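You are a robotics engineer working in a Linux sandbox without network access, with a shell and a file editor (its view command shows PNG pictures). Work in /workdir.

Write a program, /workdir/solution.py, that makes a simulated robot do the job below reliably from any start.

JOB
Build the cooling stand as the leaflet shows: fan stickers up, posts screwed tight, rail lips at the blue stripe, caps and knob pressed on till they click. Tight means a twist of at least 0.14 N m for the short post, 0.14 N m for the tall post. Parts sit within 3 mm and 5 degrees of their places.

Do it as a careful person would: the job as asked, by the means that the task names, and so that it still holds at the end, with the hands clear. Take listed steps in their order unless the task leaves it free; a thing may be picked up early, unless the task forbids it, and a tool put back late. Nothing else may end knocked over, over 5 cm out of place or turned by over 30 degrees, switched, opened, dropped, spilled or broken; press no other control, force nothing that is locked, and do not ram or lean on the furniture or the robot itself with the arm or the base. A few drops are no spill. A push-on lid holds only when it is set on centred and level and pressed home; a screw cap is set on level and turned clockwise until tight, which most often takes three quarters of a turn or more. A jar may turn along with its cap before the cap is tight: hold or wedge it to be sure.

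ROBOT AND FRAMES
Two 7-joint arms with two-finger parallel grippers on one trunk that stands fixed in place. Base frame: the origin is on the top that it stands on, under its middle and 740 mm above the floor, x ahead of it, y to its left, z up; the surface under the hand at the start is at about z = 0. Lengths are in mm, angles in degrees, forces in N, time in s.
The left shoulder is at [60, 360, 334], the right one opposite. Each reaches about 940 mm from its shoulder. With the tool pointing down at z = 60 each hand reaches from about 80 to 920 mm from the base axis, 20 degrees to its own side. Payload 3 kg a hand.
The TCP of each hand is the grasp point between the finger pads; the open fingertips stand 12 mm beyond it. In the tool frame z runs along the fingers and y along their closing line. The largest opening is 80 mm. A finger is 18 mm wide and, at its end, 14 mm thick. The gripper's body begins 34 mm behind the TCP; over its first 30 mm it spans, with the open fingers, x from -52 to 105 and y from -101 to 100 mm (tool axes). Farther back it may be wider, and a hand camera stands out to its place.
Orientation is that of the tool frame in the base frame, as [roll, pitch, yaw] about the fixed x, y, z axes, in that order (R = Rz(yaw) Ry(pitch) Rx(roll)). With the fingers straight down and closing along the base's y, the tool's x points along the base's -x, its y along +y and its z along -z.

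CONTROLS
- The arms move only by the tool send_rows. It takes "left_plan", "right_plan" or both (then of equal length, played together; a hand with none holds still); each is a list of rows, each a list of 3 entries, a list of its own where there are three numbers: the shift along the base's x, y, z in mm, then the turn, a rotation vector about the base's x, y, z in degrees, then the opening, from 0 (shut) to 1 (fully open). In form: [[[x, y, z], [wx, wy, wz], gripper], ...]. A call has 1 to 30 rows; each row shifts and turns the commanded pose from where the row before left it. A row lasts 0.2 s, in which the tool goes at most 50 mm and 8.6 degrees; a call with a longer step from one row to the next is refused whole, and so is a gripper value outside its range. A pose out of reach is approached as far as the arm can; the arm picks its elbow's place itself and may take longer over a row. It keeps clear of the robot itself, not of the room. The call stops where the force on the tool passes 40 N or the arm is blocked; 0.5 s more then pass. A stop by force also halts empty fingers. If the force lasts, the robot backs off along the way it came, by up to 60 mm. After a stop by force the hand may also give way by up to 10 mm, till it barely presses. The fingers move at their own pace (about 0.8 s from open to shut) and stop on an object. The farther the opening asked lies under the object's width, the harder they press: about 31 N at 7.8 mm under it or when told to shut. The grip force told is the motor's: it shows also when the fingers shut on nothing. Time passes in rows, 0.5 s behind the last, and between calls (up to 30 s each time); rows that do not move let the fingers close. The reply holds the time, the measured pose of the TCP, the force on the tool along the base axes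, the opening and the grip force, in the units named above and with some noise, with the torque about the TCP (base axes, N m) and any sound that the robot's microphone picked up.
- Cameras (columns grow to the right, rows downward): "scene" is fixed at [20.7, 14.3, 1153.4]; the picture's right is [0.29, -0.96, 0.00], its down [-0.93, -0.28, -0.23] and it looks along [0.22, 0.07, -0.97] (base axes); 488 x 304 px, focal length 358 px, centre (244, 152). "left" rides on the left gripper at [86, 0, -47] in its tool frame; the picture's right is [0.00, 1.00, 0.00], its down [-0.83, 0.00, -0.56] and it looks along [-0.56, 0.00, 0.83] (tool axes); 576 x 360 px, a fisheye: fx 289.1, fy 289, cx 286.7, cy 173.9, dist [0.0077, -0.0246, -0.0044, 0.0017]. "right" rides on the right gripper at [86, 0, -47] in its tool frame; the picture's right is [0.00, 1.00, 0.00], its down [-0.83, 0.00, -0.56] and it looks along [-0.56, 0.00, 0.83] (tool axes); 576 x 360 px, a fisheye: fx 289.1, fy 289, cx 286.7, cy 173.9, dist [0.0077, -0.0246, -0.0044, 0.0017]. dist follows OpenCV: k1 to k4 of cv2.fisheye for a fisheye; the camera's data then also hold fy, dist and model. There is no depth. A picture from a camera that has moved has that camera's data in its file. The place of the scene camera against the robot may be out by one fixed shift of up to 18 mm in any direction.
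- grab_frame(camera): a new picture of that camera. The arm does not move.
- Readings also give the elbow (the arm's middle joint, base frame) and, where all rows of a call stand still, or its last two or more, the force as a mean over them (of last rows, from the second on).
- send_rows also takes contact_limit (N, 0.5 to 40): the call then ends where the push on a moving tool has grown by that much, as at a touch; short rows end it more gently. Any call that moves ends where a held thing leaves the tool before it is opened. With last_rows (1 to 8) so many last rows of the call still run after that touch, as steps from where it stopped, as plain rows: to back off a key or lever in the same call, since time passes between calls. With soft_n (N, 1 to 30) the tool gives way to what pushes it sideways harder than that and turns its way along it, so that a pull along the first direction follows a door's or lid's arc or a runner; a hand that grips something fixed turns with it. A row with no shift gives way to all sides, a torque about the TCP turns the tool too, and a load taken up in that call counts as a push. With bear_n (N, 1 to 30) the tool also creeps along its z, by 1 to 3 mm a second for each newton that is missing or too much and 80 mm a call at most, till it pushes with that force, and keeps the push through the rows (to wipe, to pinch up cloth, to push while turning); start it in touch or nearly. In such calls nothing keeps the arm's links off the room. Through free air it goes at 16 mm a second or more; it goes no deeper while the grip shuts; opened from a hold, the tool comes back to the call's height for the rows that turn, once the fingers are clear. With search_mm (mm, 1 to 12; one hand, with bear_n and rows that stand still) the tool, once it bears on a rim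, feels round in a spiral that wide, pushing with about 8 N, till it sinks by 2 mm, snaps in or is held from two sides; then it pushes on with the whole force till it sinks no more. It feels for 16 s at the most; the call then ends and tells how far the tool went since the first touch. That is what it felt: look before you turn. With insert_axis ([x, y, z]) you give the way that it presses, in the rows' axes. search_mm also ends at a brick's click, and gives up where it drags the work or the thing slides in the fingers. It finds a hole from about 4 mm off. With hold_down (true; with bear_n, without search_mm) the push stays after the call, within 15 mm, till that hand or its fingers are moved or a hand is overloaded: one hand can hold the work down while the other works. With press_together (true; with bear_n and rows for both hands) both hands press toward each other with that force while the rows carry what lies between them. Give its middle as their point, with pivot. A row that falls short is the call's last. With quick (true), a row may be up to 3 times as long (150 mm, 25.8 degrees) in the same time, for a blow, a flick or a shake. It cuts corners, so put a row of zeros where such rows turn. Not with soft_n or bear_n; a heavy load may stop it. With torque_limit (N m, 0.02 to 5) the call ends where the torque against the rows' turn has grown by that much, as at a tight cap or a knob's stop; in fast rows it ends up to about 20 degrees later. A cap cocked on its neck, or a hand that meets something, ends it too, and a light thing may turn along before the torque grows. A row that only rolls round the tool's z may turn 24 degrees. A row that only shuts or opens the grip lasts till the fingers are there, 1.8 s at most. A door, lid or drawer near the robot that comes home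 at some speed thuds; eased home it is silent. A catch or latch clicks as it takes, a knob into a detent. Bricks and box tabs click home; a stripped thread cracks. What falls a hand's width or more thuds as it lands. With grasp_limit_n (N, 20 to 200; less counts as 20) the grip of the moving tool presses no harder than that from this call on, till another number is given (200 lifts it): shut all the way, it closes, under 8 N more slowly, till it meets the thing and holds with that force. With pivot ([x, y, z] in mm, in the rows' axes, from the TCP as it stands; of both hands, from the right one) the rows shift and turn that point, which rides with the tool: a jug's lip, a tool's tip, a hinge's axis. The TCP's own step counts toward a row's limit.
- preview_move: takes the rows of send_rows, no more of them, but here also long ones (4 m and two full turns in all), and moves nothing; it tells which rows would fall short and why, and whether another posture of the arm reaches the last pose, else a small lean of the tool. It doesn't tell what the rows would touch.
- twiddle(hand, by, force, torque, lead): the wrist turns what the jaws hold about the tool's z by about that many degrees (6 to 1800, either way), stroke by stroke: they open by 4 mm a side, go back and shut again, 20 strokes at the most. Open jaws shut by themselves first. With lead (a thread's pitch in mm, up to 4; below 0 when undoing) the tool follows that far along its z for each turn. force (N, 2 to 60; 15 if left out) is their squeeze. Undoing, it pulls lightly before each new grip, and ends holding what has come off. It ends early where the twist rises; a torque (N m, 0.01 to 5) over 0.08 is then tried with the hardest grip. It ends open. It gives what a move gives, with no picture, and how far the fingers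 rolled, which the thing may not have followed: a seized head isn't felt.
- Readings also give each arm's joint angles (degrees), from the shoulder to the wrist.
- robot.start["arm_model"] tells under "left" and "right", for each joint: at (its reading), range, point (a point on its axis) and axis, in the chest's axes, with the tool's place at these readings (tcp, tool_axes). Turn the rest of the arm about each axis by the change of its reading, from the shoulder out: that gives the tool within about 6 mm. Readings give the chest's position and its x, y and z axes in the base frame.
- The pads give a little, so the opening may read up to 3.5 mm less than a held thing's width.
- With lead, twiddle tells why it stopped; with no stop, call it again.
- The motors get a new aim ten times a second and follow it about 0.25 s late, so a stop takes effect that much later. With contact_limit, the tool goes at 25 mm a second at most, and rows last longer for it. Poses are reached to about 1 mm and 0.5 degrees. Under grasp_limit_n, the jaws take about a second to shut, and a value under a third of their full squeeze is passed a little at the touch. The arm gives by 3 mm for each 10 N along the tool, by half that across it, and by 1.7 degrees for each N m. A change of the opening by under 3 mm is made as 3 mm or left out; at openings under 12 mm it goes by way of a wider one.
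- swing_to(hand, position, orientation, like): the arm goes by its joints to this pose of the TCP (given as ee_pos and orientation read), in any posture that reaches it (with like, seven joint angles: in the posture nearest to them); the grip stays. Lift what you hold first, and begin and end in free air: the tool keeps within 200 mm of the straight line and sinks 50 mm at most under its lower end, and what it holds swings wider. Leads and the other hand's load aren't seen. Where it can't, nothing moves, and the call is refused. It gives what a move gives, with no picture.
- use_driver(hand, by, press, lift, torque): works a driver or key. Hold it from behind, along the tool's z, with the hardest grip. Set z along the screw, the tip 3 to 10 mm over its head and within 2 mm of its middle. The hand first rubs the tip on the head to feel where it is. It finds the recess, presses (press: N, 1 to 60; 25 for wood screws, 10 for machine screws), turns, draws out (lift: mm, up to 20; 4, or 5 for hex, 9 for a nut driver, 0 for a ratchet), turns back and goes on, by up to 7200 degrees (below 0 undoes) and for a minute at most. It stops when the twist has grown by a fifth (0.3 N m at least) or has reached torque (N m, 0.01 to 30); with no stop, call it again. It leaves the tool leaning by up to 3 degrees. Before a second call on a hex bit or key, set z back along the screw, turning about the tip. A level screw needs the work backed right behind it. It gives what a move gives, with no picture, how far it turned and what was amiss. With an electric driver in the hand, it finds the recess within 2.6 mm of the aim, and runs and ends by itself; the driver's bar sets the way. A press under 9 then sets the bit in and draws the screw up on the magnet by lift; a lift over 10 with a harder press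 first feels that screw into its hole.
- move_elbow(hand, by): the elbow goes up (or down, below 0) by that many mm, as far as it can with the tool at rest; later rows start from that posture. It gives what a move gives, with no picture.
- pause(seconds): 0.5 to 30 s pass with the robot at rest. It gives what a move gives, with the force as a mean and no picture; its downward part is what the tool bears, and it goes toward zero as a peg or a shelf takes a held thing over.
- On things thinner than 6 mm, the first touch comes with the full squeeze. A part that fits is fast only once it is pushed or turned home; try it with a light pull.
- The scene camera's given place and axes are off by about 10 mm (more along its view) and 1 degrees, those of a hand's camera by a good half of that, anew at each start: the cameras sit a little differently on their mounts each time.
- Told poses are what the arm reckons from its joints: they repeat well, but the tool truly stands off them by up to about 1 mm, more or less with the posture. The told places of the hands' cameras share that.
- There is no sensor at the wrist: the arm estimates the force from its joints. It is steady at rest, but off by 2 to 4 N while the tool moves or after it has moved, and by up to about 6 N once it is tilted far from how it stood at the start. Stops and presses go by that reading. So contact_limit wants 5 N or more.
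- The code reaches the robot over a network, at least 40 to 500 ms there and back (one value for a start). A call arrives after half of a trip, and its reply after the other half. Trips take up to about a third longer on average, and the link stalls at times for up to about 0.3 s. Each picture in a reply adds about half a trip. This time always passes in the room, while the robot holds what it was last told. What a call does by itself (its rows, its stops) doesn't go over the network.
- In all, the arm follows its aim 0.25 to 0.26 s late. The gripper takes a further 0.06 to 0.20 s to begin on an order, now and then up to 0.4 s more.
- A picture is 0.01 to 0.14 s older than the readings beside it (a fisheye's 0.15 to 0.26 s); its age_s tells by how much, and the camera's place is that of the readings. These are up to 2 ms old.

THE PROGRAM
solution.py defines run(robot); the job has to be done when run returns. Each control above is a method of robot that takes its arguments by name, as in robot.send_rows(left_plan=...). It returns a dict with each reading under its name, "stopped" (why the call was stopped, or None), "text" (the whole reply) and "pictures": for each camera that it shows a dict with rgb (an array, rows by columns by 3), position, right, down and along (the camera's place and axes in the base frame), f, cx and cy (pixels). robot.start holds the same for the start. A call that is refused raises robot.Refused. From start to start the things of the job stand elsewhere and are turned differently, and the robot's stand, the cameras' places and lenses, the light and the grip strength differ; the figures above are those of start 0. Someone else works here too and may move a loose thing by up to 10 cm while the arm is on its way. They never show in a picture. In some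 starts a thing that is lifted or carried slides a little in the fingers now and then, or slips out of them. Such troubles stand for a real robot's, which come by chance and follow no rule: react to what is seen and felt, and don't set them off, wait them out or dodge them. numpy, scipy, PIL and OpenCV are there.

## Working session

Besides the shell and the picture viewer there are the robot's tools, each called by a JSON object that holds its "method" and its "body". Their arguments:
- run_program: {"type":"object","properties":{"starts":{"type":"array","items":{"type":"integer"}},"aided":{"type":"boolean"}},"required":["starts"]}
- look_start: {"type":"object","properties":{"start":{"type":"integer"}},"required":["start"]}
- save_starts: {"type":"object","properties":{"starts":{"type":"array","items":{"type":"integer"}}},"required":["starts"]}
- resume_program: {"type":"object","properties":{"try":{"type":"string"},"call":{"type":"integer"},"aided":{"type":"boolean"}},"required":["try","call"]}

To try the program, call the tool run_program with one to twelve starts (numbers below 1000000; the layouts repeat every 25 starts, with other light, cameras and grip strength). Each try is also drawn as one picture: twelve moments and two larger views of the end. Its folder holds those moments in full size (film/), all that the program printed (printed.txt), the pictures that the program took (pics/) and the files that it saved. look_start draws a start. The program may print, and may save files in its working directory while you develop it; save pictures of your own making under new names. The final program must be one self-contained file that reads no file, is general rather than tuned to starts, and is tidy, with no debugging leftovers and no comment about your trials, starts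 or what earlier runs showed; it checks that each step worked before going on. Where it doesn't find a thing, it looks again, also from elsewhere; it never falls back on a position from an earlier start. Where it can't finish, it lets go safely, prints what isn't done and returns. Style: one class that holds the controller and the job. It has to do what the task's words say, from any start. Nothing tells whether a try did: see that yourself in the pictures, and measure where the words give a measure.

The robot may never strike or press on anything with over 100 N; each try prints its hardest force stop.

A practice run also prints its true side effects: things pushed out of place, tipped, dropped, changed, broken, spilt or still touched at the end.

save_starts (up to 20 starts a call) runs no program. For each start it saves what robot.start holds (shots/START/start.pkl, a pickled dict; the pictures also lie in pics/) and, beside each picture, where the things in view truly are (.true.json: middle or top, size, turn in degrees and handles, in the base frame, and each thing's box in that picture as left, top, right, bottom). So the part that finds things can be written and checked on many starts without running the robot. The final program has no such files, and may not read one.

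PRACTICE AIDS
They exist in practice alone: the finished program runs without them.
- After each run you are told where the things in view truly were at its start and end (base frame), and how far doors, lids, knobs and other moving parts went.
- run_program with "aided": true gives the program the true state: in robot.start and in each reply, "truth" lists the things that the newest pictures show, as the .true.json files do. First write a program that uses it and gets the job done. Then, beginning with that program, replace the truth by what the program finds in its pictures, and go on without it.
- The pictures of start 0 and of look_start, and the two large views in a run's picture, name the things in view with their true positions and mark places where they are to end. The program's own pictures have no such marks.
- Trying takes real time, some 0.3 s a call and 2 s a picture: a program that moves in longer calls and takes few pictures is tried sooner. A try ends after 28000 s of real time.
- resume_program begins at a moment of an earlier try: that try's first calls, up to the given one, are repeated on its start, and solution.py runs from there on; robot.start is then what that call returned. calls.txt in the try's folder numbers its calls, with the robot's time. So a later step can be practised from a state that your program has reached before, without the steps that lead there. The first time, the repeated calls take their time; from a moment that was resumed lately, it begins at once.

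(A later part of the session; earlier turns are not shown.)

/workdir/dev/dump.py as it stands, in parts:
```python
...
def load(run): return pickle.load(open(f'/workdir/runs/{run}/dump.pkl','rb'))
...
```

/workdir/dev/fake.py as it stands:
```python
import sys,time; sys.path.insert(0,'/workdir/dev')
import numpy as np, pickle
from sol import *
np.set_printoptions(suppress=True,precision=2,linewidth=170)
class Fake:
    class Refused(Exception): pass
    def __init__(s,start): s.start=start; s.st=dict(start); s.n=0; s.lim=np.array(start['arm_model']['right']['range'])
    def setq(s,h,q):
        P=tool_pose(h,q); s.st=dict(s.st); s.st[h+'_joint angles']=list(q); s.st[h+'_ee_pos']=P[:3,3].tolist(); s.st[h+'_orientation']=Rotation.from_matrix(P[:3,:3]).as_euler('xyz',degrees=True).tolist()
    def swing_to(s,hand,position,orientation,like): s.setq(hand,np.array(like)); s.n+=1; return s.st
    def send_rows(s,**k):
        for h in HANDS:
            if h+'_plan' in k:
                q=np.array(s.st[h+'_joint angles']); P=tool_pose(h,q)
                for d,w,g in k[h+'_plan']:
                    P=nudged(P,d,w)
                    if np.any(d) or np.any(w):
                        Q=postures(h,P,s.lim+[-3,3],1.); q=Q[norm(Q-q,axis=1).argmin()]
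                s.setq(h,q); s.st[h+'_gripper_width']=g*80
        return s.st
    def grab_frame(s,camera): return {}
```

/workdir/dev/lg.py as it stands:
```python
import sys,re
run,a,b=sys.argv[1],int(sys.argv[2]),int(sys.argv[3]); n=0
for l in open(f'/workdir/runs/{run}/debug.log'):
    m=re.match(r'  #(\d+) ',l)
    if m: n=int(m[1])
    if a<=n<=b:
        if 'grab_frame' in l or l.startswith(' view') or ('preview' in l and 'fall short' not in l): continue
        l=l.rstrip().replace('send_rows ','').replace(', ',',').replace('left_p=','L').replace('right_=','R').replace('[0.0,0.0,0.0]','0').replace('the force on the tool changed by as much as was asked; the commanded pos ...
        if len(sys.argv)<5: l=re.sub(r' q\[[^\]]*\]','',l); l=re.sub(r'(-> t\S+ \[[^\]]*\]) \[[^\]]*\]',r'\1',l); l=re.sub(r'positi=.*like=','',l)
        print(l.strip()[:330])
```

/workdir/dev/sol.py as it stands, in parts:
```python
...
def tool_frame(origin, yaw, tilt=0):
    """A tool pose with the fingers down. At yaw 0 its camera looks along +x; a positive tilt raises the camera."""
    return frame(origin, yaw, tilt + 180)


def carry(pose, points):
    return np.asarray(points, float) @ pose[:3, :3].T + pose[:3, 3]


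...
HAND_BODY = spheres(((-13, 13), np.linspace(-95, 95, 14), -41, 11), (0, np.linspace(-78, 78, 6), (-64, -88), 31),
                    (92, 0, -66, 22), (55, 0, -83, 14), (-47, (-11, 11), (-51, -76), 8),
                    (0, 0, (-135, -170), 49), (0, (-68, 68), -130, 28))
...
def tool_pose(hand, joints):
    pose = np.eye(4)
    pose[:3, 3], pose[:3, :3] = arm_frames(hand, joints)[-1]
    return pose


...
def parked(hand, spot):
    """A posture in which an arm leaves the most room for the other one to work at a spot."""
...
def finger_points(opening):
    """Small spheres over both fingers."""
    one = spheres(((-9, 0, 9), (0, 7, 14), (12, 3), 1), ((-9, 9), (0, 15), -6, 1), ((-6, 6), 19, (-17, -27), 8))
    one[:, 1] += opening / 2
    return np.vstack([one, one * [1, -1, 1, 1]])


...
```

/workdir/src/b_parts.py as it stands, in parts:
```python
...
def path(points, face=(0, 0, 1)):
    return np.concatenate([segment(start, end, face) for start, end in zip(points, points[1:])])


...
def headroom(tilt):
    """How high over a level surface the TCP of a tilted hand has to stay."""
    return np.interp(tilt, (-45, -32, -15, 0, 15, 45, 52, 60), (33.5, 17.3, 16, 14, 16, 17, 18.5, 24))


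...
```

View /workdir/runs/018_start22/film.png

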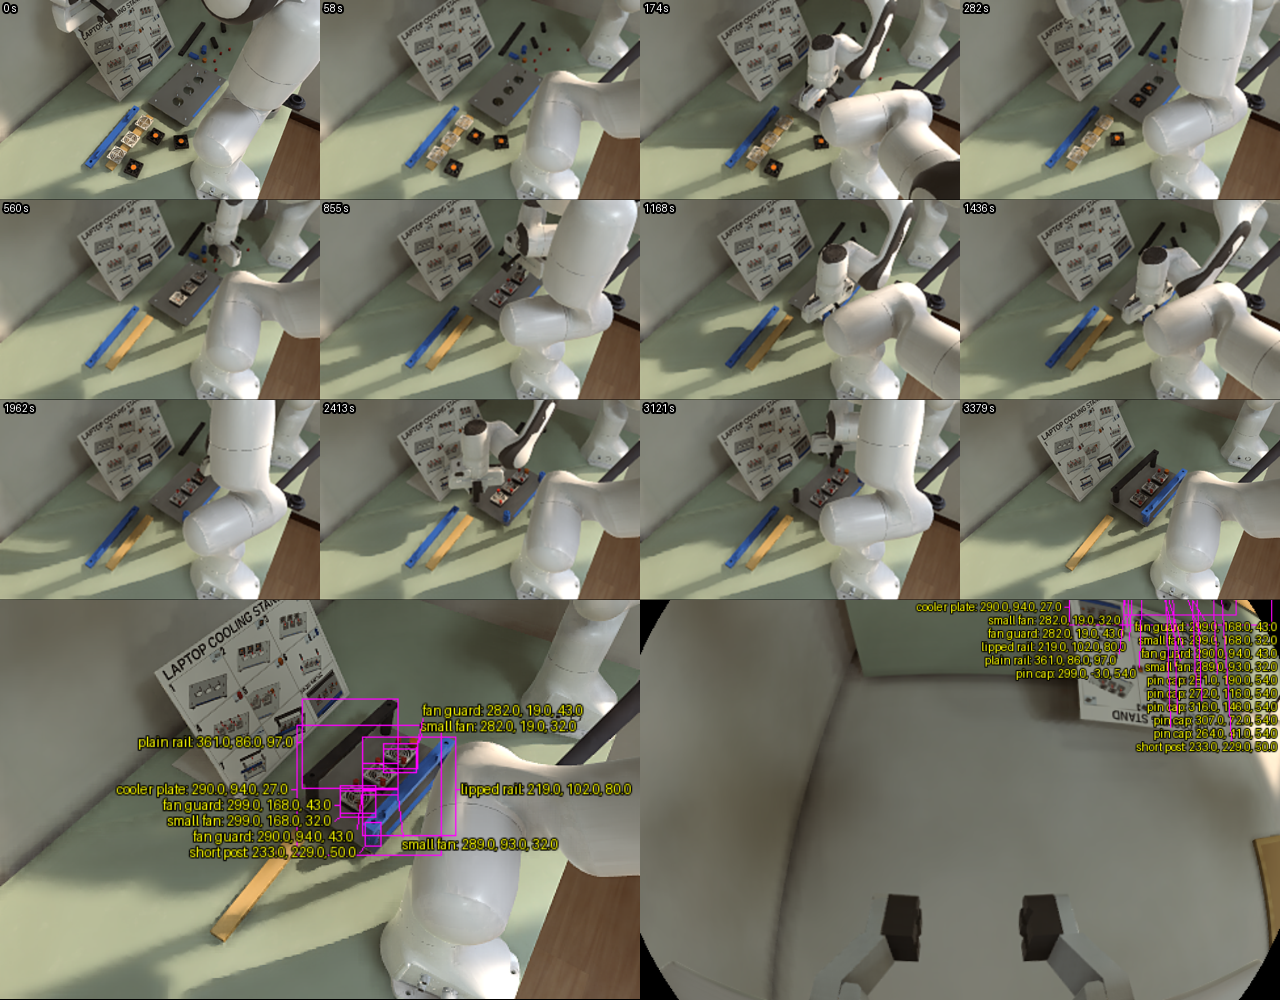

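```bash
cd /workdir && grep -E "^(MOVE|TROUBLE|END)" runs/018_start22/debug.log | cut -c1-150; python3 dev/lg.py 018_start22 125 185
```

```text
MOVE #64 fan at [293.7 342.1   0.3] right cost 6 tilt -0 to seat [-75.   0.  24.]
MOVE #104 fan at [289.1 482.9   0.3] left cost 13 tilt -0 to seat [ 0.  0. 24.]
MOVE #151 fan at [204.4 311.6   0.3] right cost 7 tilt -15 to table [440.   90.    0.3]
TROUBLE #162 v26 the fan is no longer where it was
MOVE #195 fan at [283.  347.3   0.3] right cost 7 tilt -0 to seat [75.  0. 24.]
MOVE #235 guard at [359.8 319.9  12.6] right cost 2 tilt -0 to seat [-75.   0.  39.]
MOVE #274 guard at [359.6 404.9  12.3] left cost 8 tilt -0 to seat [ 0.  0. 39.]
MOVE #321 guard at [362.6 478.3  12.3] left cost 7 tilt -0 to seat [75.  0. 39.]
MOVE #363 cap at [254.3 -93.8   0.3] right cost 9 tilt -0 to seat [-95. -20.  47.]
MOVE #410 cap at [ 284.  -145.2    0.3] left cost 9 tilt -0 to seat [-55.  20.  47.]
MOVE #454 cap at [ 140.5 -100.6    0.3] right cost 10 tilt -0 to seat [-20. -20.  47.]
MOVE #502 cap at [ 281.3 -208.6    0.3] left cost 7 tilt -0 to seat [20. 20. 47.]
MOVE #548 cap at [ 258.  -259.7    0.3] left cost 7 tilt -0 to seat [ 55. -20.  47.]
MOVE #588 cap at [ 180.1 -306.     0.3] left cost 2 tilt -30 to table [ 260.  -120.     0.3]
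MOVE #616 cap at [ 260.  -120.     0.3] left cost 6 tilt -0 to seat [95. 20. 47.]
MOVE #656 knob at [ 324.6 -120.4    0.3] left cost 4 tilt -0 to seat [128.    0.   25.5]
MOVE #692 short post at [ 400.7 -117.9   12.8] left cost 10 tilt -32 to table [ 294.2 -117.6    0.3]
TROUBLE #712 v81 the left hand cannot come down with the short post
MOVE #759 short post at [ 291.6 -116.1    0.3] right cost 3 tilt -0 to seat [-128.  -72.   24.]
MOVE #1266 short post at [ 366.3 -201.4   12.8] right cost 2 tilt 50 to table [ 284.4 -150.     0.3]
TROUBLE #1274 v95 the left arm would not swing: it found no way there; nothing moved
MOVE #1308 short post at [ 366.3 -201.3   12.8] left cost 5 tilt 50 to table [ 285.2 -147.2    0.3]
MOVE #1340 short post at [ 285.2 -147.2    0.3] left cost 1 tilt -0 to seat [128. -72.  24.]
MOVE #1602 tall post at [ 317.7 -232.6   12.8] right cost 2 tilt -32 to table [ 317.6 -184.2    0.3]
MOVE #1634 tall post at [ 317.6 -184.2    0.3] left cost 3 tilt -0 to seat [-128.   72.   24.]
MOVE #1897 tall post at [ 369.7 -429.3   12.8] left cost 1 tilt -32 to table [ 324.8 -180.     0.3]
MOVE #1931 tall post at [ 324.8 -180.     0.3] left cost 1 tilt -0 to seat [128.  72.  24.]
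MOVE #2499 lipped rail at [426.4 416.5   0.3] left cost 7 tilt -0 to seat [  0. -72.  66.]
MOVE #2537 plain rail at [ 450.1 -239.8    0.3] right cost 1 tilt -0 to seat [ 0. 72. 90.]
END 3379.2 2761s real 2581 calls
#125 swing_to hand=left [2,-10,-22,146,-72,28,-44] REFUSED it found no way there; nothing moved
#126 swing_to hand=left [4,3,-33,149,-108,4,-53] -> t206.9 [465.8,515.4,144.9] F[-1.5,0.9,0.3] T03 w49.3 g27.6
#127 swing_to hand=left [2,-10,-22,146,-72,28,-44] -> t208.8 [524.9,546,262.9] F[1,0.6,1.3] T0.11 w49.3 g27.0
#128 swing_to hand=left [-10,11,42,148,-40,67,6] -> t211.4 [360.7,256,106.5] F[1.2,1.3,1.4] T0.25 w49.3 g26.8
#129 swing_to hand=left [-52,24,84,141,-81,69,6] -> t213.5 [513,209.5,189.9] F[-0.4,1,2.3] T0.3 w49.3 g27.3
#130 swing_to hand=left [-52,58,84,157,-81,59,6] -> t215.3 [294.2,93.8,98.2] F[1.3,1,1.5] T0.06 w49.3 g27.1
#132 L(1,0,0,0.0) -> t216.3 [294.2,93.8,98.1] F[1.2,1.2,1.6] T0.08 w49.3 g27.0
fit find_in_hand fan v23 x[-0.7 -0.   0.4 -0.   0.  -0. ] d[0.2 0.1 0.1] share 0.88 n226 fill 0.61
fit find_seat plate v23 x[ 0.2 -0.   0.1  0.  -0.  -0.1] d[0.1 0.2 0.1] share 0.80 n441 fill 0.88
#134 L(2,[0.5,0.6,0.2],[0,0.2,0],0.0) -> t217.7 [295.2,94.3,97.8] F[1.3,0.6,1.9] T0.01 w49.3 g27.2
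#135 L(2,[-0.5,0.1,0.5],[0.1,0.2,0],0.0) -> t218.7 [294.3,93.8,98.8] F[-0.3,1.6,1] T0.11 w49.3 g27.1
#136 L(2,[0.4,0.6,-0.5],[-0.2,-0.5,0],0.0) -> t219.8 [294.9,95,98.6] F[1,0.1,-0.4] T0.24 w49.3 g26.6
#137 L(8,[-0.2,-0.6,-24.3],[0,0.2,0],0.0) contac=10 -> t222.0 [295.1,94.5,73.8] F[0.1,-0.3,1.5] T0.15 w49.3 g26.8
#138 L(1,0,0,0.0) -> t222.9 [295,94.5,73.8] F[0.1,-0.4,1.6] T0.16 w49.3 g27.1
fit find_in_hand fan v24 x[ 0. -0.  0.  0.  0. -0.] d[0.2 0.1 0.1] share 0.89 n226 fill 0.46
fit find_seat plate v24 x[-0.3  0.1  0.1 -0.  -0.   0. ] d[0.1 0.2 0.1] share 0.80 n464 fill 0.90
#140 L(2,[-0.6,0,0.6],[0,0.2,0],0.0) -> t224.3 [294.5,94,73.7] F[0.3,1.2,2.6] T0.04 w49.3 g26.8
#141 L(2,[-0.1,0.5,0.7],[-0.1,-0.5,0],0.0) -> t225.4 [293.7,94.6,74.8] F[0.8,0.5,0.9] T0.23 w49.3 g27.7
#142 L(2,[0.7,-0.1,-0.4],[0,0.2,0],0.0) -> t226.5 [295.1,94.3,74.4] F[-0.3,0.7,0.3] T0.24 w49.3 g27.0
#143 L(2,[-0.7,0.2,-3.5],[0.1,0.2,0],0.0) contac=10 -> t227.6 [294.2,95.1,70.8] F[-0.1,1.8,0.3] T0.08 w49.3 g26.7
#144 L(2,[0.2,-0.6,-0.4],[0.3,-0.2,-0.5],0.0) -> t228.6 [294.6,94.5,70.9] F[-0.7,-0.5,0] T04 w49.3 g26.2
#145 L(2,[-0.2,0,-0.5],[0.1,0.2,0],0.0) -> t229.7 [294.6,94.3,70.8] F[-0.2,-0.8,0] T0.18 w49.3 g26.3
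#146 L(2,[-0.2,0.2,-0.4],[-0.4,-0.1,0],0.0) -> t230.7 [294.1,94.8,69.4] F[0,0.1,0.3] T0.0 w49.3 g26.9
#147 L(26,[0.3,-0.3,-32],[0.3,-0.2,0],0.0) contac=10 -> t236.6 [293.9,94.2,38.2] F[1.1,1,2.9] T0.14 w49.3 g26.9
#148 L(1,0,0,0.75) -> t237.6 [294.2,94.1,36.9] F[0.2,1.2,1.8] T0.02 w60.5 g0.1
#149 L(5,[0,0,60],0,0.75) -> t239.3 [293.7,94.8,96.8] F[1,-0.3,-1.4] T0.25 w60.5 g0.1
#150 L(1,0,0,0.75) -> t240.1 [293.8,94.7,96.8] F[1,-0.4,-1.4] T0.25 w60.5 g0.0
fit find_seat plate v25 x[-0.  -0.4  0.1  0.  -0.  -0. ] d[0.1 0.3 0.1] share 0.81 n495 fill 0.93
fit check_seat fan v25 x[-0.3 -0.  -0.4 -0.1  0.   0. ] d[0.1 0.3 0.3] share 0.98 n182 fill 0.51
MOVE #151 fan at [204.4 311.6   0.3] right cost 7 tilt -15 to table [440.   90.    0.3]
#152 R(1,0,0,0.75) -> t242.2 [328.9,-359.3,669.1] F[0.9,0.6,0.7] T-0.18 w60.5 g0.1
#153 swing_to hand=left [-52,22,84,141,-80,68,5] -> t244.3 [511.3,208.9,190] F[1,-0.2,0.9] T0.14 w60.5 g0.1
#154 swing_to hand=left [-18,-23,42,126,-39,78,2] -> t246.3 [513.4,274.2,468.7] F[0.7,0.8,2] T0.22 w60.5 g0.1
#155 swing_to hand=left [15,-65,0,110,0,90,0] REFUSED it found no way there; nothing moved
#156 swing_to hand=left [-1,-44,20,118,-19,84,1] -> t248.7 [401.1,262.9,652.5] F[1.2,0.9,2.5] T0.19 w60.5 g0.0
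#157 swing_to hand=left [15,-65,0,110,0,90,0] -> t253.9 [224.1,315.9,787.5] F[0.6,0.9,1.5] T-0.16 w60.5 g0.0
#158 swing_to hand=right [23,6,17,121,-11,53,-21] -> t256.5 [508.9,-17.4,272.5] F[0.3,0,1.5] T-0.13 w60.5 g0.0
#159 swing_to hand=right [46,47,33,101,-22,30,-42] -> t258.7 [203.9,312,76.2] F[0.8,-0.5,0.8] T-0.15 w60.5 g0.0
#161 R(1,0,0,0.75) -> t259.7 [204.2,311.8,76.3] F[0.8,-0.5,0.8] T-0.15 w60.5 g0.0
fit pick_up fan v26 x[-1.   0.1  0.   0.   0.   6.3] d[0.3 0.4 0. ] share 0.09 n244 fill 0.00
TROUBLE #162 v26 the fan is no longer where it was
#163 R(5,[0,0,60],0,0.75) -> t261.9 [204.7,311.5,128.6] F[-0.9,0.7,-1.6] T-0.25 w60.5 g0.1 right hand out of reach,approached as far as the arm can: row 4 (row 4: the arm would meet the other arm; short by 8.0 mm and 0.0 degrees)
#164 L(1,0,0,1.0) -> t263.1 [224.2,315.8,788.1] F[0.2,0.9,0.9] T01 w79.9 g0.2
#165 swing_to hand=right [17,7,24,121,-17,57,-17] -> t266.0 [500.8,-27.1,267] F[0.2,1.3,-0.1] T-0.26 w60.5 g0.0
#166 swing_to hand=right [0,-35,0,140,0,75,0] -> t268.2 [426,-360.2,413.7] F[1,2.1,0.1] T05 w60.5 g0.1
#167 swing_to hand=right [0,-55,0,120,0,90,0] -> t270.4 [329.7,-359.7,669.3] F[-0.3,1,0.5] T-0.41 w60.5 g0.0
#168 swing_to hand=left [-28,-30,-1,147,-16,94,-25] -> t274.0 [265.4,540.1,333.3] F[-0.4,0.1,0.7] T0.12 w79.9 g0.0
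#169 L(1,0,0,1.0) -> t274.9 [265.1,540.2,333.5] F[-0.5,0.2,0.6] T0.11 w79.9 g0.2
#171 swing_to hand=left [0,6,-14,110,-7,98,-14] -> t277.0 [494.9,499.8,332.9] F[-0.3,2.5,-0.1] T0.22 w79.9 g0.1
#172 L(1,0,0,1.0) -> t277.9 [494.8,500,333.3] F[-0.7,1.8,0.5] T0.15 w79.9 g0.0
#174 swing_to hand=left [31,9,-11,105,13,98,18] -> t280.7 [495.1,151.4,333.4] F[-0.2,0,-0.4] T0.06 w79.9 g0.0
#175 L(1,0,0,1.0) -> t282.3 [495,149.8,333.4] F[0.4,1.1,0.2] T0.11 w79.9 g0.1
#177 swing_to hand=left [47,-22,-7,141,19,88,36] -> t284.4 [264.9,99.9,333.2] F[-0.1,2,-0.4] T0.18 w79.9 g0.0
#178 L(1,0,0,1.0) -> t285.2 [264.8,99.9,333.1] F[0,1.7,-0.2] T0.12 w79.9 g0.1
#180 R(1,0,0,1.0) -> t287.3 [328.9,-360.2,668.9] F[0.2,1.1,0.5] T-0.43 w79.9 g0.0
#181 swing_to hand=left [-15,-55,0,120,0,90,0] REFUSED it found no way there; nothing moved
#182 swing_to hand=left [16,-39,-3,130,10,89,18] -> t289.4 [383.4,256.2,498.2] F[0.1,-0.2,0.8] T0.03 w79.9 g0.0
#183 swing_to hand=left [-15,-55,0,120,0,90,0] -> t291.2 [319.3,429.4,669.9] F[1,-0.7,1] T0.12 w79.9 g0.1
#184 swing_to hand=right [-11,-38,0,152,-7,99,-11] -> t293.1 [264.7,-430.2,333.6] F[-1.4,-0.1,0.9] T-0.1 w79.9 g0.2
#185 R(1,0,0,1.0) -> t294.0 [265,-430.1,333.9] F[-1.4,-0.1,0.9] T-0.1 w79.9 g0.1
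```

```bash
cd /workdir && for r in 018_start1 018_start13; do grep -E "^(MOVE|TROUBLE|END)" runs/$r/debug.log | cut -c1-110 | head -32; grep -n "left the tool" runs/$r/debug.log | cut -c1-330; done; python3 - <<'E'
import json
print(json.dumps(json.load(open('/workdir/shots/3/pics/000_scene.true.json')))[:900] if __import__('os').path.exists('/workdir/shots/3/pics/000_scene.true.json') else __import__('os').listdir('/workdir/shots/3'))
E
```

```text
MOVE #72 fan at [277.8 382.7   0.3] right cost 7 tilt -0 to seat [-75.   0.  24.]
MOVE #116 fan at [115.5 514.1   0.3] left cost 30 tilt -0 to seat [ 0.  0. 24.]
MOVE #157 fan at [158.2 264.6   0.3] right cost 1 tilt -30 to table [290.  180.    0.3]
TROUBLE #168 v25 the right arm would not swing: it found no way there; nothing moved
MOVE #201 fan at [158.1 264.7   0.3] right cost 1 tilt -32 to table [213.5 249.5   0.3]
MOVE #229 fan at [213.5 249.5   0.3] right cost 6 tilt -0 to seat [75.  0. 24.]
TROUBLE #257 v37 the fan is out of place in the fingers
MOVE #306 fan at [216.4 248.5   0.3] right cost 6 tilt -0 to seat [75.  0. 24.]
MOVE #353 guard at [359.7 270.1  12.3] right cost 2 tilt -0 to seat [-75.   0.  39.]
MOVE #396 guard at [358.3 367.8  12.6] right cost 3 tilt -0 to seat [ 0.  0. 39.]
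TROUBLE #425 v57 the guard slipped out of the right hand
MOVE #460 guard at [359.4 439.9  12.3] left cost 7 tilt -0 to seat [ 0.  0. 39.]
TROUBLE #504 v68 the guard would not go onto its place
MOVE #549 guard at [359.8 439.3  12.3] left cost 7 tilt -0 to seat [ 0.  0. 39.]
TROUBLE #591 v80 the guard would not go onto its place
MOVE #640 guard at [359.9 439.2  12.6] left cost 7 tilt -0 to seat [ 0.  0. 39.]
TROUBLE #661 v90 the guard slipped out of the left hand
MOVE #691 guard at [ 581.6 -309.7   12.3] right cost 2 tilt 45 to table [ 560.  -360.     0.3]
TROUBLE #697 v99 the guard is no longer where it was
MOVE #731 knob at [ 364.7 -112.7    0.3] left cost 1 tilt -0 to table [260.  -90.    0.3]
MOVE #764 plain rail at [ 440.  -275.     0.3] right cost 2 tilt 15 to table [ 500.  -360.     0.3]
MOVE #797 knob at [260.  -90.    0.3] left cost 1 tilt -0 to table [440.  -30.    0.3]
MOVE #829 knob at [440.  -30.    0.3] left cost 1 tilt -0 to table [260.  -90.    0.3]
MOVE #856 knob at [260.  -90.    0.3] left cost 1 tilt -0 to table [440.  -30.    0.3]
MOVE #883 knob at [440.  -30.    0.3] left cost 1 tilt -0 to table [260.  -90.    0.3]
TROUBLE #898 v118 the knob slipped out of the left hand
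MOVE #930 knob at [445.4 -32.6   0.3] left cost 1 tilt -0 to table [260.  -90.    0.3]
MOVE #962 lipped rail at [527.6 346.2   0.3] left cost 5 tilt -0 to table [320.  180.    0.3]
MOVE #994 lipped rail at [320.  180.    0.3] left cost 5 tilt -0 to table [500.  360.    0.3]
MOVE #1025 knob at [260.  -90.    0.3] left cost 1 tilt -0 to table [440.  -30.    0.3]
MOVE #1055 knob at [440.  -30.    0.3] left cost 1 tilt -0 to table [260.  -90.    0.3]
MOVE #1082 knob at [260.  -90.    0.3] left cost 1 tilt -0 to table [440.  -30.    0.3]
534:  #425 send_rows right_=(2, [0.6, -0.6, 0.3], [0.1, -0.2, -0.0], 0.0) -> t667.9 [257.8, 39.5, 75.8] [-179.8, 0.3, 173.5] F[0.1, 1.2, 0.1] T0.1 w24.7 g0.0 q[67, 14, -3, 147, 1, 19, 70] stopped in row 2 (right hand): the held thing left the tool; the commanded pose is now the measured one
825:  #661 swing_to hand=left positi=[400, 61, 212] orient=[-167, -29, -149] like=[75, -4, -43, 143, 40, 48, 38] -> t1053.7 [399.9, 59.4, 213.0] [-167.4, -29.0, -149.5] F[1.3, 1.1, 2.6] T-0.19 w0.0 g25.0 q[72, -4, -39, 143, 40, 49, 38] stopped (left hand): the held thing left the tool; the commanded pose is now the measured one
1113:  #898 send_rows left_p=(4, [0.0, 0.0, 60.0], [0.0, 0.0, 0.0], 0.0) -> t1407.4 [440.0, -30.6, 74.7] [-179.9, 0.1, -180.0] F[1.6, 0.5, 0.5] T-0.02 w0.0 g24.0 q[46, 25, 0, 128, 0, 27, 46] stopped in row 4 (left hand): the held thing left the tool; the commanded pose is now the measured one
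MOVE #65 fan at [248.9 272.6   0.3] right cost 6 tilt -0 to seat [-75.   0.  24.]
MOVE #102 fan at [253.9 366.5   0.3] right cost 8 tilt -0 to seat [ 0.  0. 24.]
MOVE #145 fan at [240.4 485.2   0.3] left cost 13 tilt -0 to seat [75.  0. 24.]
MOVE #191 guard at [359.4 266.5  12.3] right cost 2 tilt -0 to seat [-75.   0.  39.]
MOVE #235 guard at [358.  369.8  12.3] right cost 3 tilt -0 to seat [ 0.  0. 39.]
MOVE #272 guard at [359.3 439.7  12.3] left cost 6 tilt -0 to seat [75.  0. 39.]
MOVE #318 cap at [ 313.  -143.6    0.3] right cost 9 tilt -0 to seat [-95. -20.  47.]
MOVE #363 cap at [ 255.1 -154.7    0.3] left cost 8 tilt -0 to seat [-55.  20.  47.]
MOVE #409 cap at [ 131.9 -119.3    0.3] left cost 8 tilt -0 to seat [-20. -20.  47.]
MOVE #450 cap at [ 351.6 -177.4    0.3] left cost 6 tilt -0 to seat [20. 20. 47.]
MOVE #487 cap at [ 245.  -414.2    0.3] right cost 17 tilt -0 to seat [ 55. -20.  47.]
TROUBLE #520 v60 the cap is out of place in the fingers
MOVE #569 cap at [ 247.6 -416.3    0.3] right cost 16 tilt -0 to seat [ 55. -20.  47.]
MOVE #612 cap at [  71.8 -231.5    0.3] left cost 6 tilt -30 to table [ 290.  -150.     0.3]
TROUBLE #632 v74 the fingers did not shut on the cap
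MOVE #666 cap at [  -9.5 -186.3    0.3] right cost 18 tilt -0 to seat [95. 20. 47.]
TROUBLE #667 v82 the right arm finds no clear way
MOVE #697 cap at [  -9.1 -185.6    0.3] right cost 18 tilt -0 to seat [95. 20. 47.]
TROUBLE #698 v90 the right arm finds no clear way
MOVE #732 cap at [ -10.  -186.5    0.3] right cost 18 tilt -0 to seat [95. 20. 47.]
TROUBLE #733 v98 the right arm finds no clear way
MOVE #765 cap at [  -9.3 -186.2    0.3] right cost 18 tilt -0 to seat [95. 20. 47.]
TROUBLE #766 v106 the right arm finds no clear way
MOVE #796 cap at [  -9.2 -186.4    0.3] right cost 18 tilt -0 to seat [95. 20. 47.]
TROUBLE #797 v114 the right arm finds no clear way
MOVE #831 cap at [  -9.6 -186.3    0.3] right cost 24 tilt -0 to seat [95. 20. 47.]
TROUBLE #832 v122 the right arm finds no clear way
END 1564.3 1112s real 836 calls
{"time_s": 0.0, "things": [{"name": "cooler plate", "centre": [297.0, 13.0, 27.0], "size": [300.0, 190.0, 54.0], "yaw": -86.0, "tilt": 0, "foot_top_z": [0.0, 54.0], "box": [185, 92, 303, 195]}, {"name": "small fan", "centre": [111.0, 140.0, 8.0], "size": [50.0, 50.0, 15.0], "yaw": -91.0, "tilt": 0, "foot_top_z": [0.0, 15.0], "box": [162, 158, 186, 181]}, {"name": "fan guard", "centre": [360.0, 220.0, 16.0], "size": [50.0, 50.0, 8.0], "yaw": -90.0, "tilt": 0, "foot_top_z": [12.0, 20.0], "box": [190, 79, 212, 100]}, {"name": "small fan", "centre": [239.0, 269.0, 8.0], "size": [50.0, 50.0, 15.0], "yaw": -4.0, "tilt": 0, "foot_top_z": [0.0, 15.0], "box": [154, 101, 177, 124]}, {"name": "fan guard", "centre": [362.0, 316.0, 16.0], "size": [50.0, 50.0, 8.0], "yaw": -91.0, "tilt": 0, "foot_top_z": [12.0, 20.0], "box": [166, 62, 188, 84]}, {"name": "small fan", "centre": [270.0, 449.0, 8.0], "si
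```

```bash
cd /workdir && cp -r src dev/src_v1 && cat dev/tq.py && python3 dev/tq.py 018_start22 800 1000 | head -30; grep -c "torque_limit\|torque=" runs/018_start22/debug.log; grep "torque=" runs/018_start22/debug.log | grep -c stopped; cat > dev/t28.py <<'E'
from fake import *
for t in (-45,-32,-25,-15,0,15,30,45,48,52,55,58,60,70):
    sh=np.vstack([HAND_BODY,finger_points(30)]); P=carry(tool_frame((0,0,0),0,t),sh[:,:3])[:,2]-sh[:,3]
    print(t,round(-P.min(),1),'finger',round(-P[len(HAND_BODY):].min(),1),'headroom',round(float(headroom(t)),1))
for h,s in (('left',(600,0)),('left',(100,200)),('left',(200,500)),('right',(200,-400))): print(tool_pose(h,parked(h,np.array(s,float)))[:3,3])
for q in ([23,10,0,135,0,35,0],[20,0,0,135,0,45,0],[25,5,0,130,0,45,0]): print(tool_pose('right',np.array(q,float)))
E
python3 dev/t28.py
```

```text
import sys,re
run,a,b=sys.argv[1],int(sys.argv[2]),int(sys.argv[3]); n=0; o=''
for l in open(f'/workdir/runs/{run}/debug.log'):
    m=re.match(r'  #(\d+) send_rows \S+=\((\d+), (\[.*?\]), (\[.*?\]), (\S+)\).*-> t\S+ (\[.*?\]) (\[.*?\]) F(\[.*?\]) T(\S+) w(\S+)',l)
    if m:
        n=int(m[1])
        if a<=n<=b:
            sp=eval(m[4])[2]
            if 'torque' in l.split('->')[0]: o+=f'\n#{n} turn{sp:.0f}'+('!' if 'stopped' in l else '')+f' F{[round(x) for x in eval(m[8])]} '
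            o+=f"{'o' if float(m[5])>0 else 'c'}{'' if abs(sp)<2 else round(sp)}:{m[9]} "
print(o)
c:-0.03 o:0.01 o:0.01 o:0.01 o:-0.24 o:-0.23 o:-0.24 o:0.06 o:0.11 o:0.05 o:0.05 o:0.16 o:0.12 o:0.05 o:0.06 o:0.02 c:0.0 
#823 turn-45 F[1, -2, 1] c-45:0.12 c:0.14 c:0.12 o:-0.05 o:-0.04 o:-0.04 o45:0.14 o:0.15 o:0.15 o:0.1 c:0.12 
#834 turn-45 F[0, 0, 0] c-45:0.14 c:0.15 c:0.17 o:0.16 o:0.16 o:0.16 o44:-0.07 o:-0.12 o:-0.12 o:0.05 c:0.08 
#845 turn-45 F[0, -3, 1] c-45:0.04 c:0.04 c:0.04 o:0.03 o:0.03 o:0.03 o45:-0.08 o:-0.08 o:-0.06 o:0.07 c:0.13 
#856 turn-45 F[0, 1, 0] c-45:-0.33 c:-0.32 c:-0.3 o:-0.31 o:-0.31 o:-0.3 o45:-0.06 o:-0.01 o:-0.05 o:0.07 c:-0.03 
#867 turn-45 F[0, 1, 1] c-45:0.11 c:0.13 c:0.12 o:0.1 o:0.1 o:0.1 o45:0.05 o:0.06 o:0.09 o:-0.03 c:-0.02 
#878 turn-45 F[0, 0, 0] c-45:0.0 c:0.0 c:0.0 o:0.01 o:0.01 o:0.01 o45:0.01 o:-0.01 o:0.07 o:0.03 c:0.03 
#889 turn-45 F[0, -4, 1] c-45:-0.07 c:-0.06 c:-0.06 o:-0.01 o:-0.01 o:0.0 o45:-0.03 o:0.01 o:0.01 o:0.01 c:-0.11 
#900 turn-45 F[-1, -1, 0] c-45:-0.22 c:-0.23 c:-0.22 o:-0.2 o:-0.2 o:-0.2 o45:0.05 o:0.13 o:0.1 o:0.07 c:0.12 
#911 turn-45 F[0, 1, 0] c-45:0.06 c:0.05 c:0.05 o:0.08 o:0.08 o:0.07 o45:-0.08 o:-0.1 o:-0.1 o:0.02 c:0.03 
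#922 turn-45 F[-2, -5, 0] c-45:-0.19 c:-0.19 c:-0.19 o:-0.21 o:-0.21 o:-0.21 o45:0.0 o:0.09 o:-0.05 o:-0.16 c:-0.22 
#933 turn-45! F[0, 1, 0] c-45:-0.14 c-2:-0.01 c:-0.01 c:-0.01 o:0.01 o:0.01 o:0.01 o25:0.13 o:0.08 o:0.12 o:0.12 c:0.12 
#945 turn-45 F[0, -2, 0] c-45:-0.26 c:-0.27 c:-0.26 o:-0.16 o:-0.16 o:-0.16 o45:-0.05 o:0.16 o:-0.06 o:-0.19 c:-0.18 
#956 turn-45 F[-2, -3, 0] c-45:-0.06 c:-0.07 c:-0.07 o:-0.05 o:-0.05 o:-0.06 o45:-0.05 o:0.01 o:0.07 o:0.05 c:0.01 
#967 turn-45 F[1, 0, -1] c-45:-0.1 c:-0.12 c:-0.13 o:-0.1 o:-0.1 o:-0.1 o45:0.0 o:-0.01 c:0.02 
#976 turn-45 F[-1, 0, 0] c-45:0.03 c:0.03 c:0.02 o:0.05 o:0.05 o:0.05 o45:-0.02 o:-0.06 o:0.03 o:0.0 c:-0.19 
#987 turn-45 F[2, -1, 1] c-45:-0.23 c:-0.21 c:-0.22 o:-0.2 o:-0.2 o:-0.2 o45:-0.1 o:-0.08 o:-0.12 o:0.11 c:0.09 
#998 turn-45 F[0, -2, -1] c-45:-0.2 c:-0.19 c:-0.2 
126
28
-45 40.4 finger 15.8 headroom 33.5
-32 15.9 finger 15.9 headroom 17.3
-25 15.7 finger 15.7 headroom 16.8
-15 14.9 finger 14.9 headroom 16.0
0 13.0 finger 13.0 headroom 14.0
15 14.9 finger 14.9 headroom 16.0
30 15.9 finger 15.9 headroom 16.5
45 15.8 finger 15.8 headroom 17.0
48 15.7 finger 15.7 headroom 17.6
52 15.5 finger 15.5 headroom 18.5
55 17.2 finger 15.3 headroom 20.6
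58 20.8 finger 15.0 headroom 22.6
60 23.2 finger 14.8 headroom 24.0
70 34.7 finger 13.6 headroom 24.0
[319.7  429.59 669.47]
[-71.19 849.59 467.09]
[224.46 404.07 788.04]
[ 224.46 -404.07  788.04]
[[  -0.92   -0.39    0.    531.26]
 [  -0.39    0.92    0.   -159.96]
 [  -0.     -0.     -1.    156.64]
 [   0.      0.      0.      1.  ]]
[[  -0.94   -0.34    0.    530.19]
 [  -0.34    0.94   -0.   -188.86]
 [  -0.     -0.     -1.    229.81]
 [   0.      0.      0.      1.  ]]
[[  -0.91   -0.42   -0.    538.16]
 [  -0.42    0.91   -0.   -137.03]
 [   0.     -0.     -1.    221.41]
 [   0.      0.      0.      1.  ]]
```

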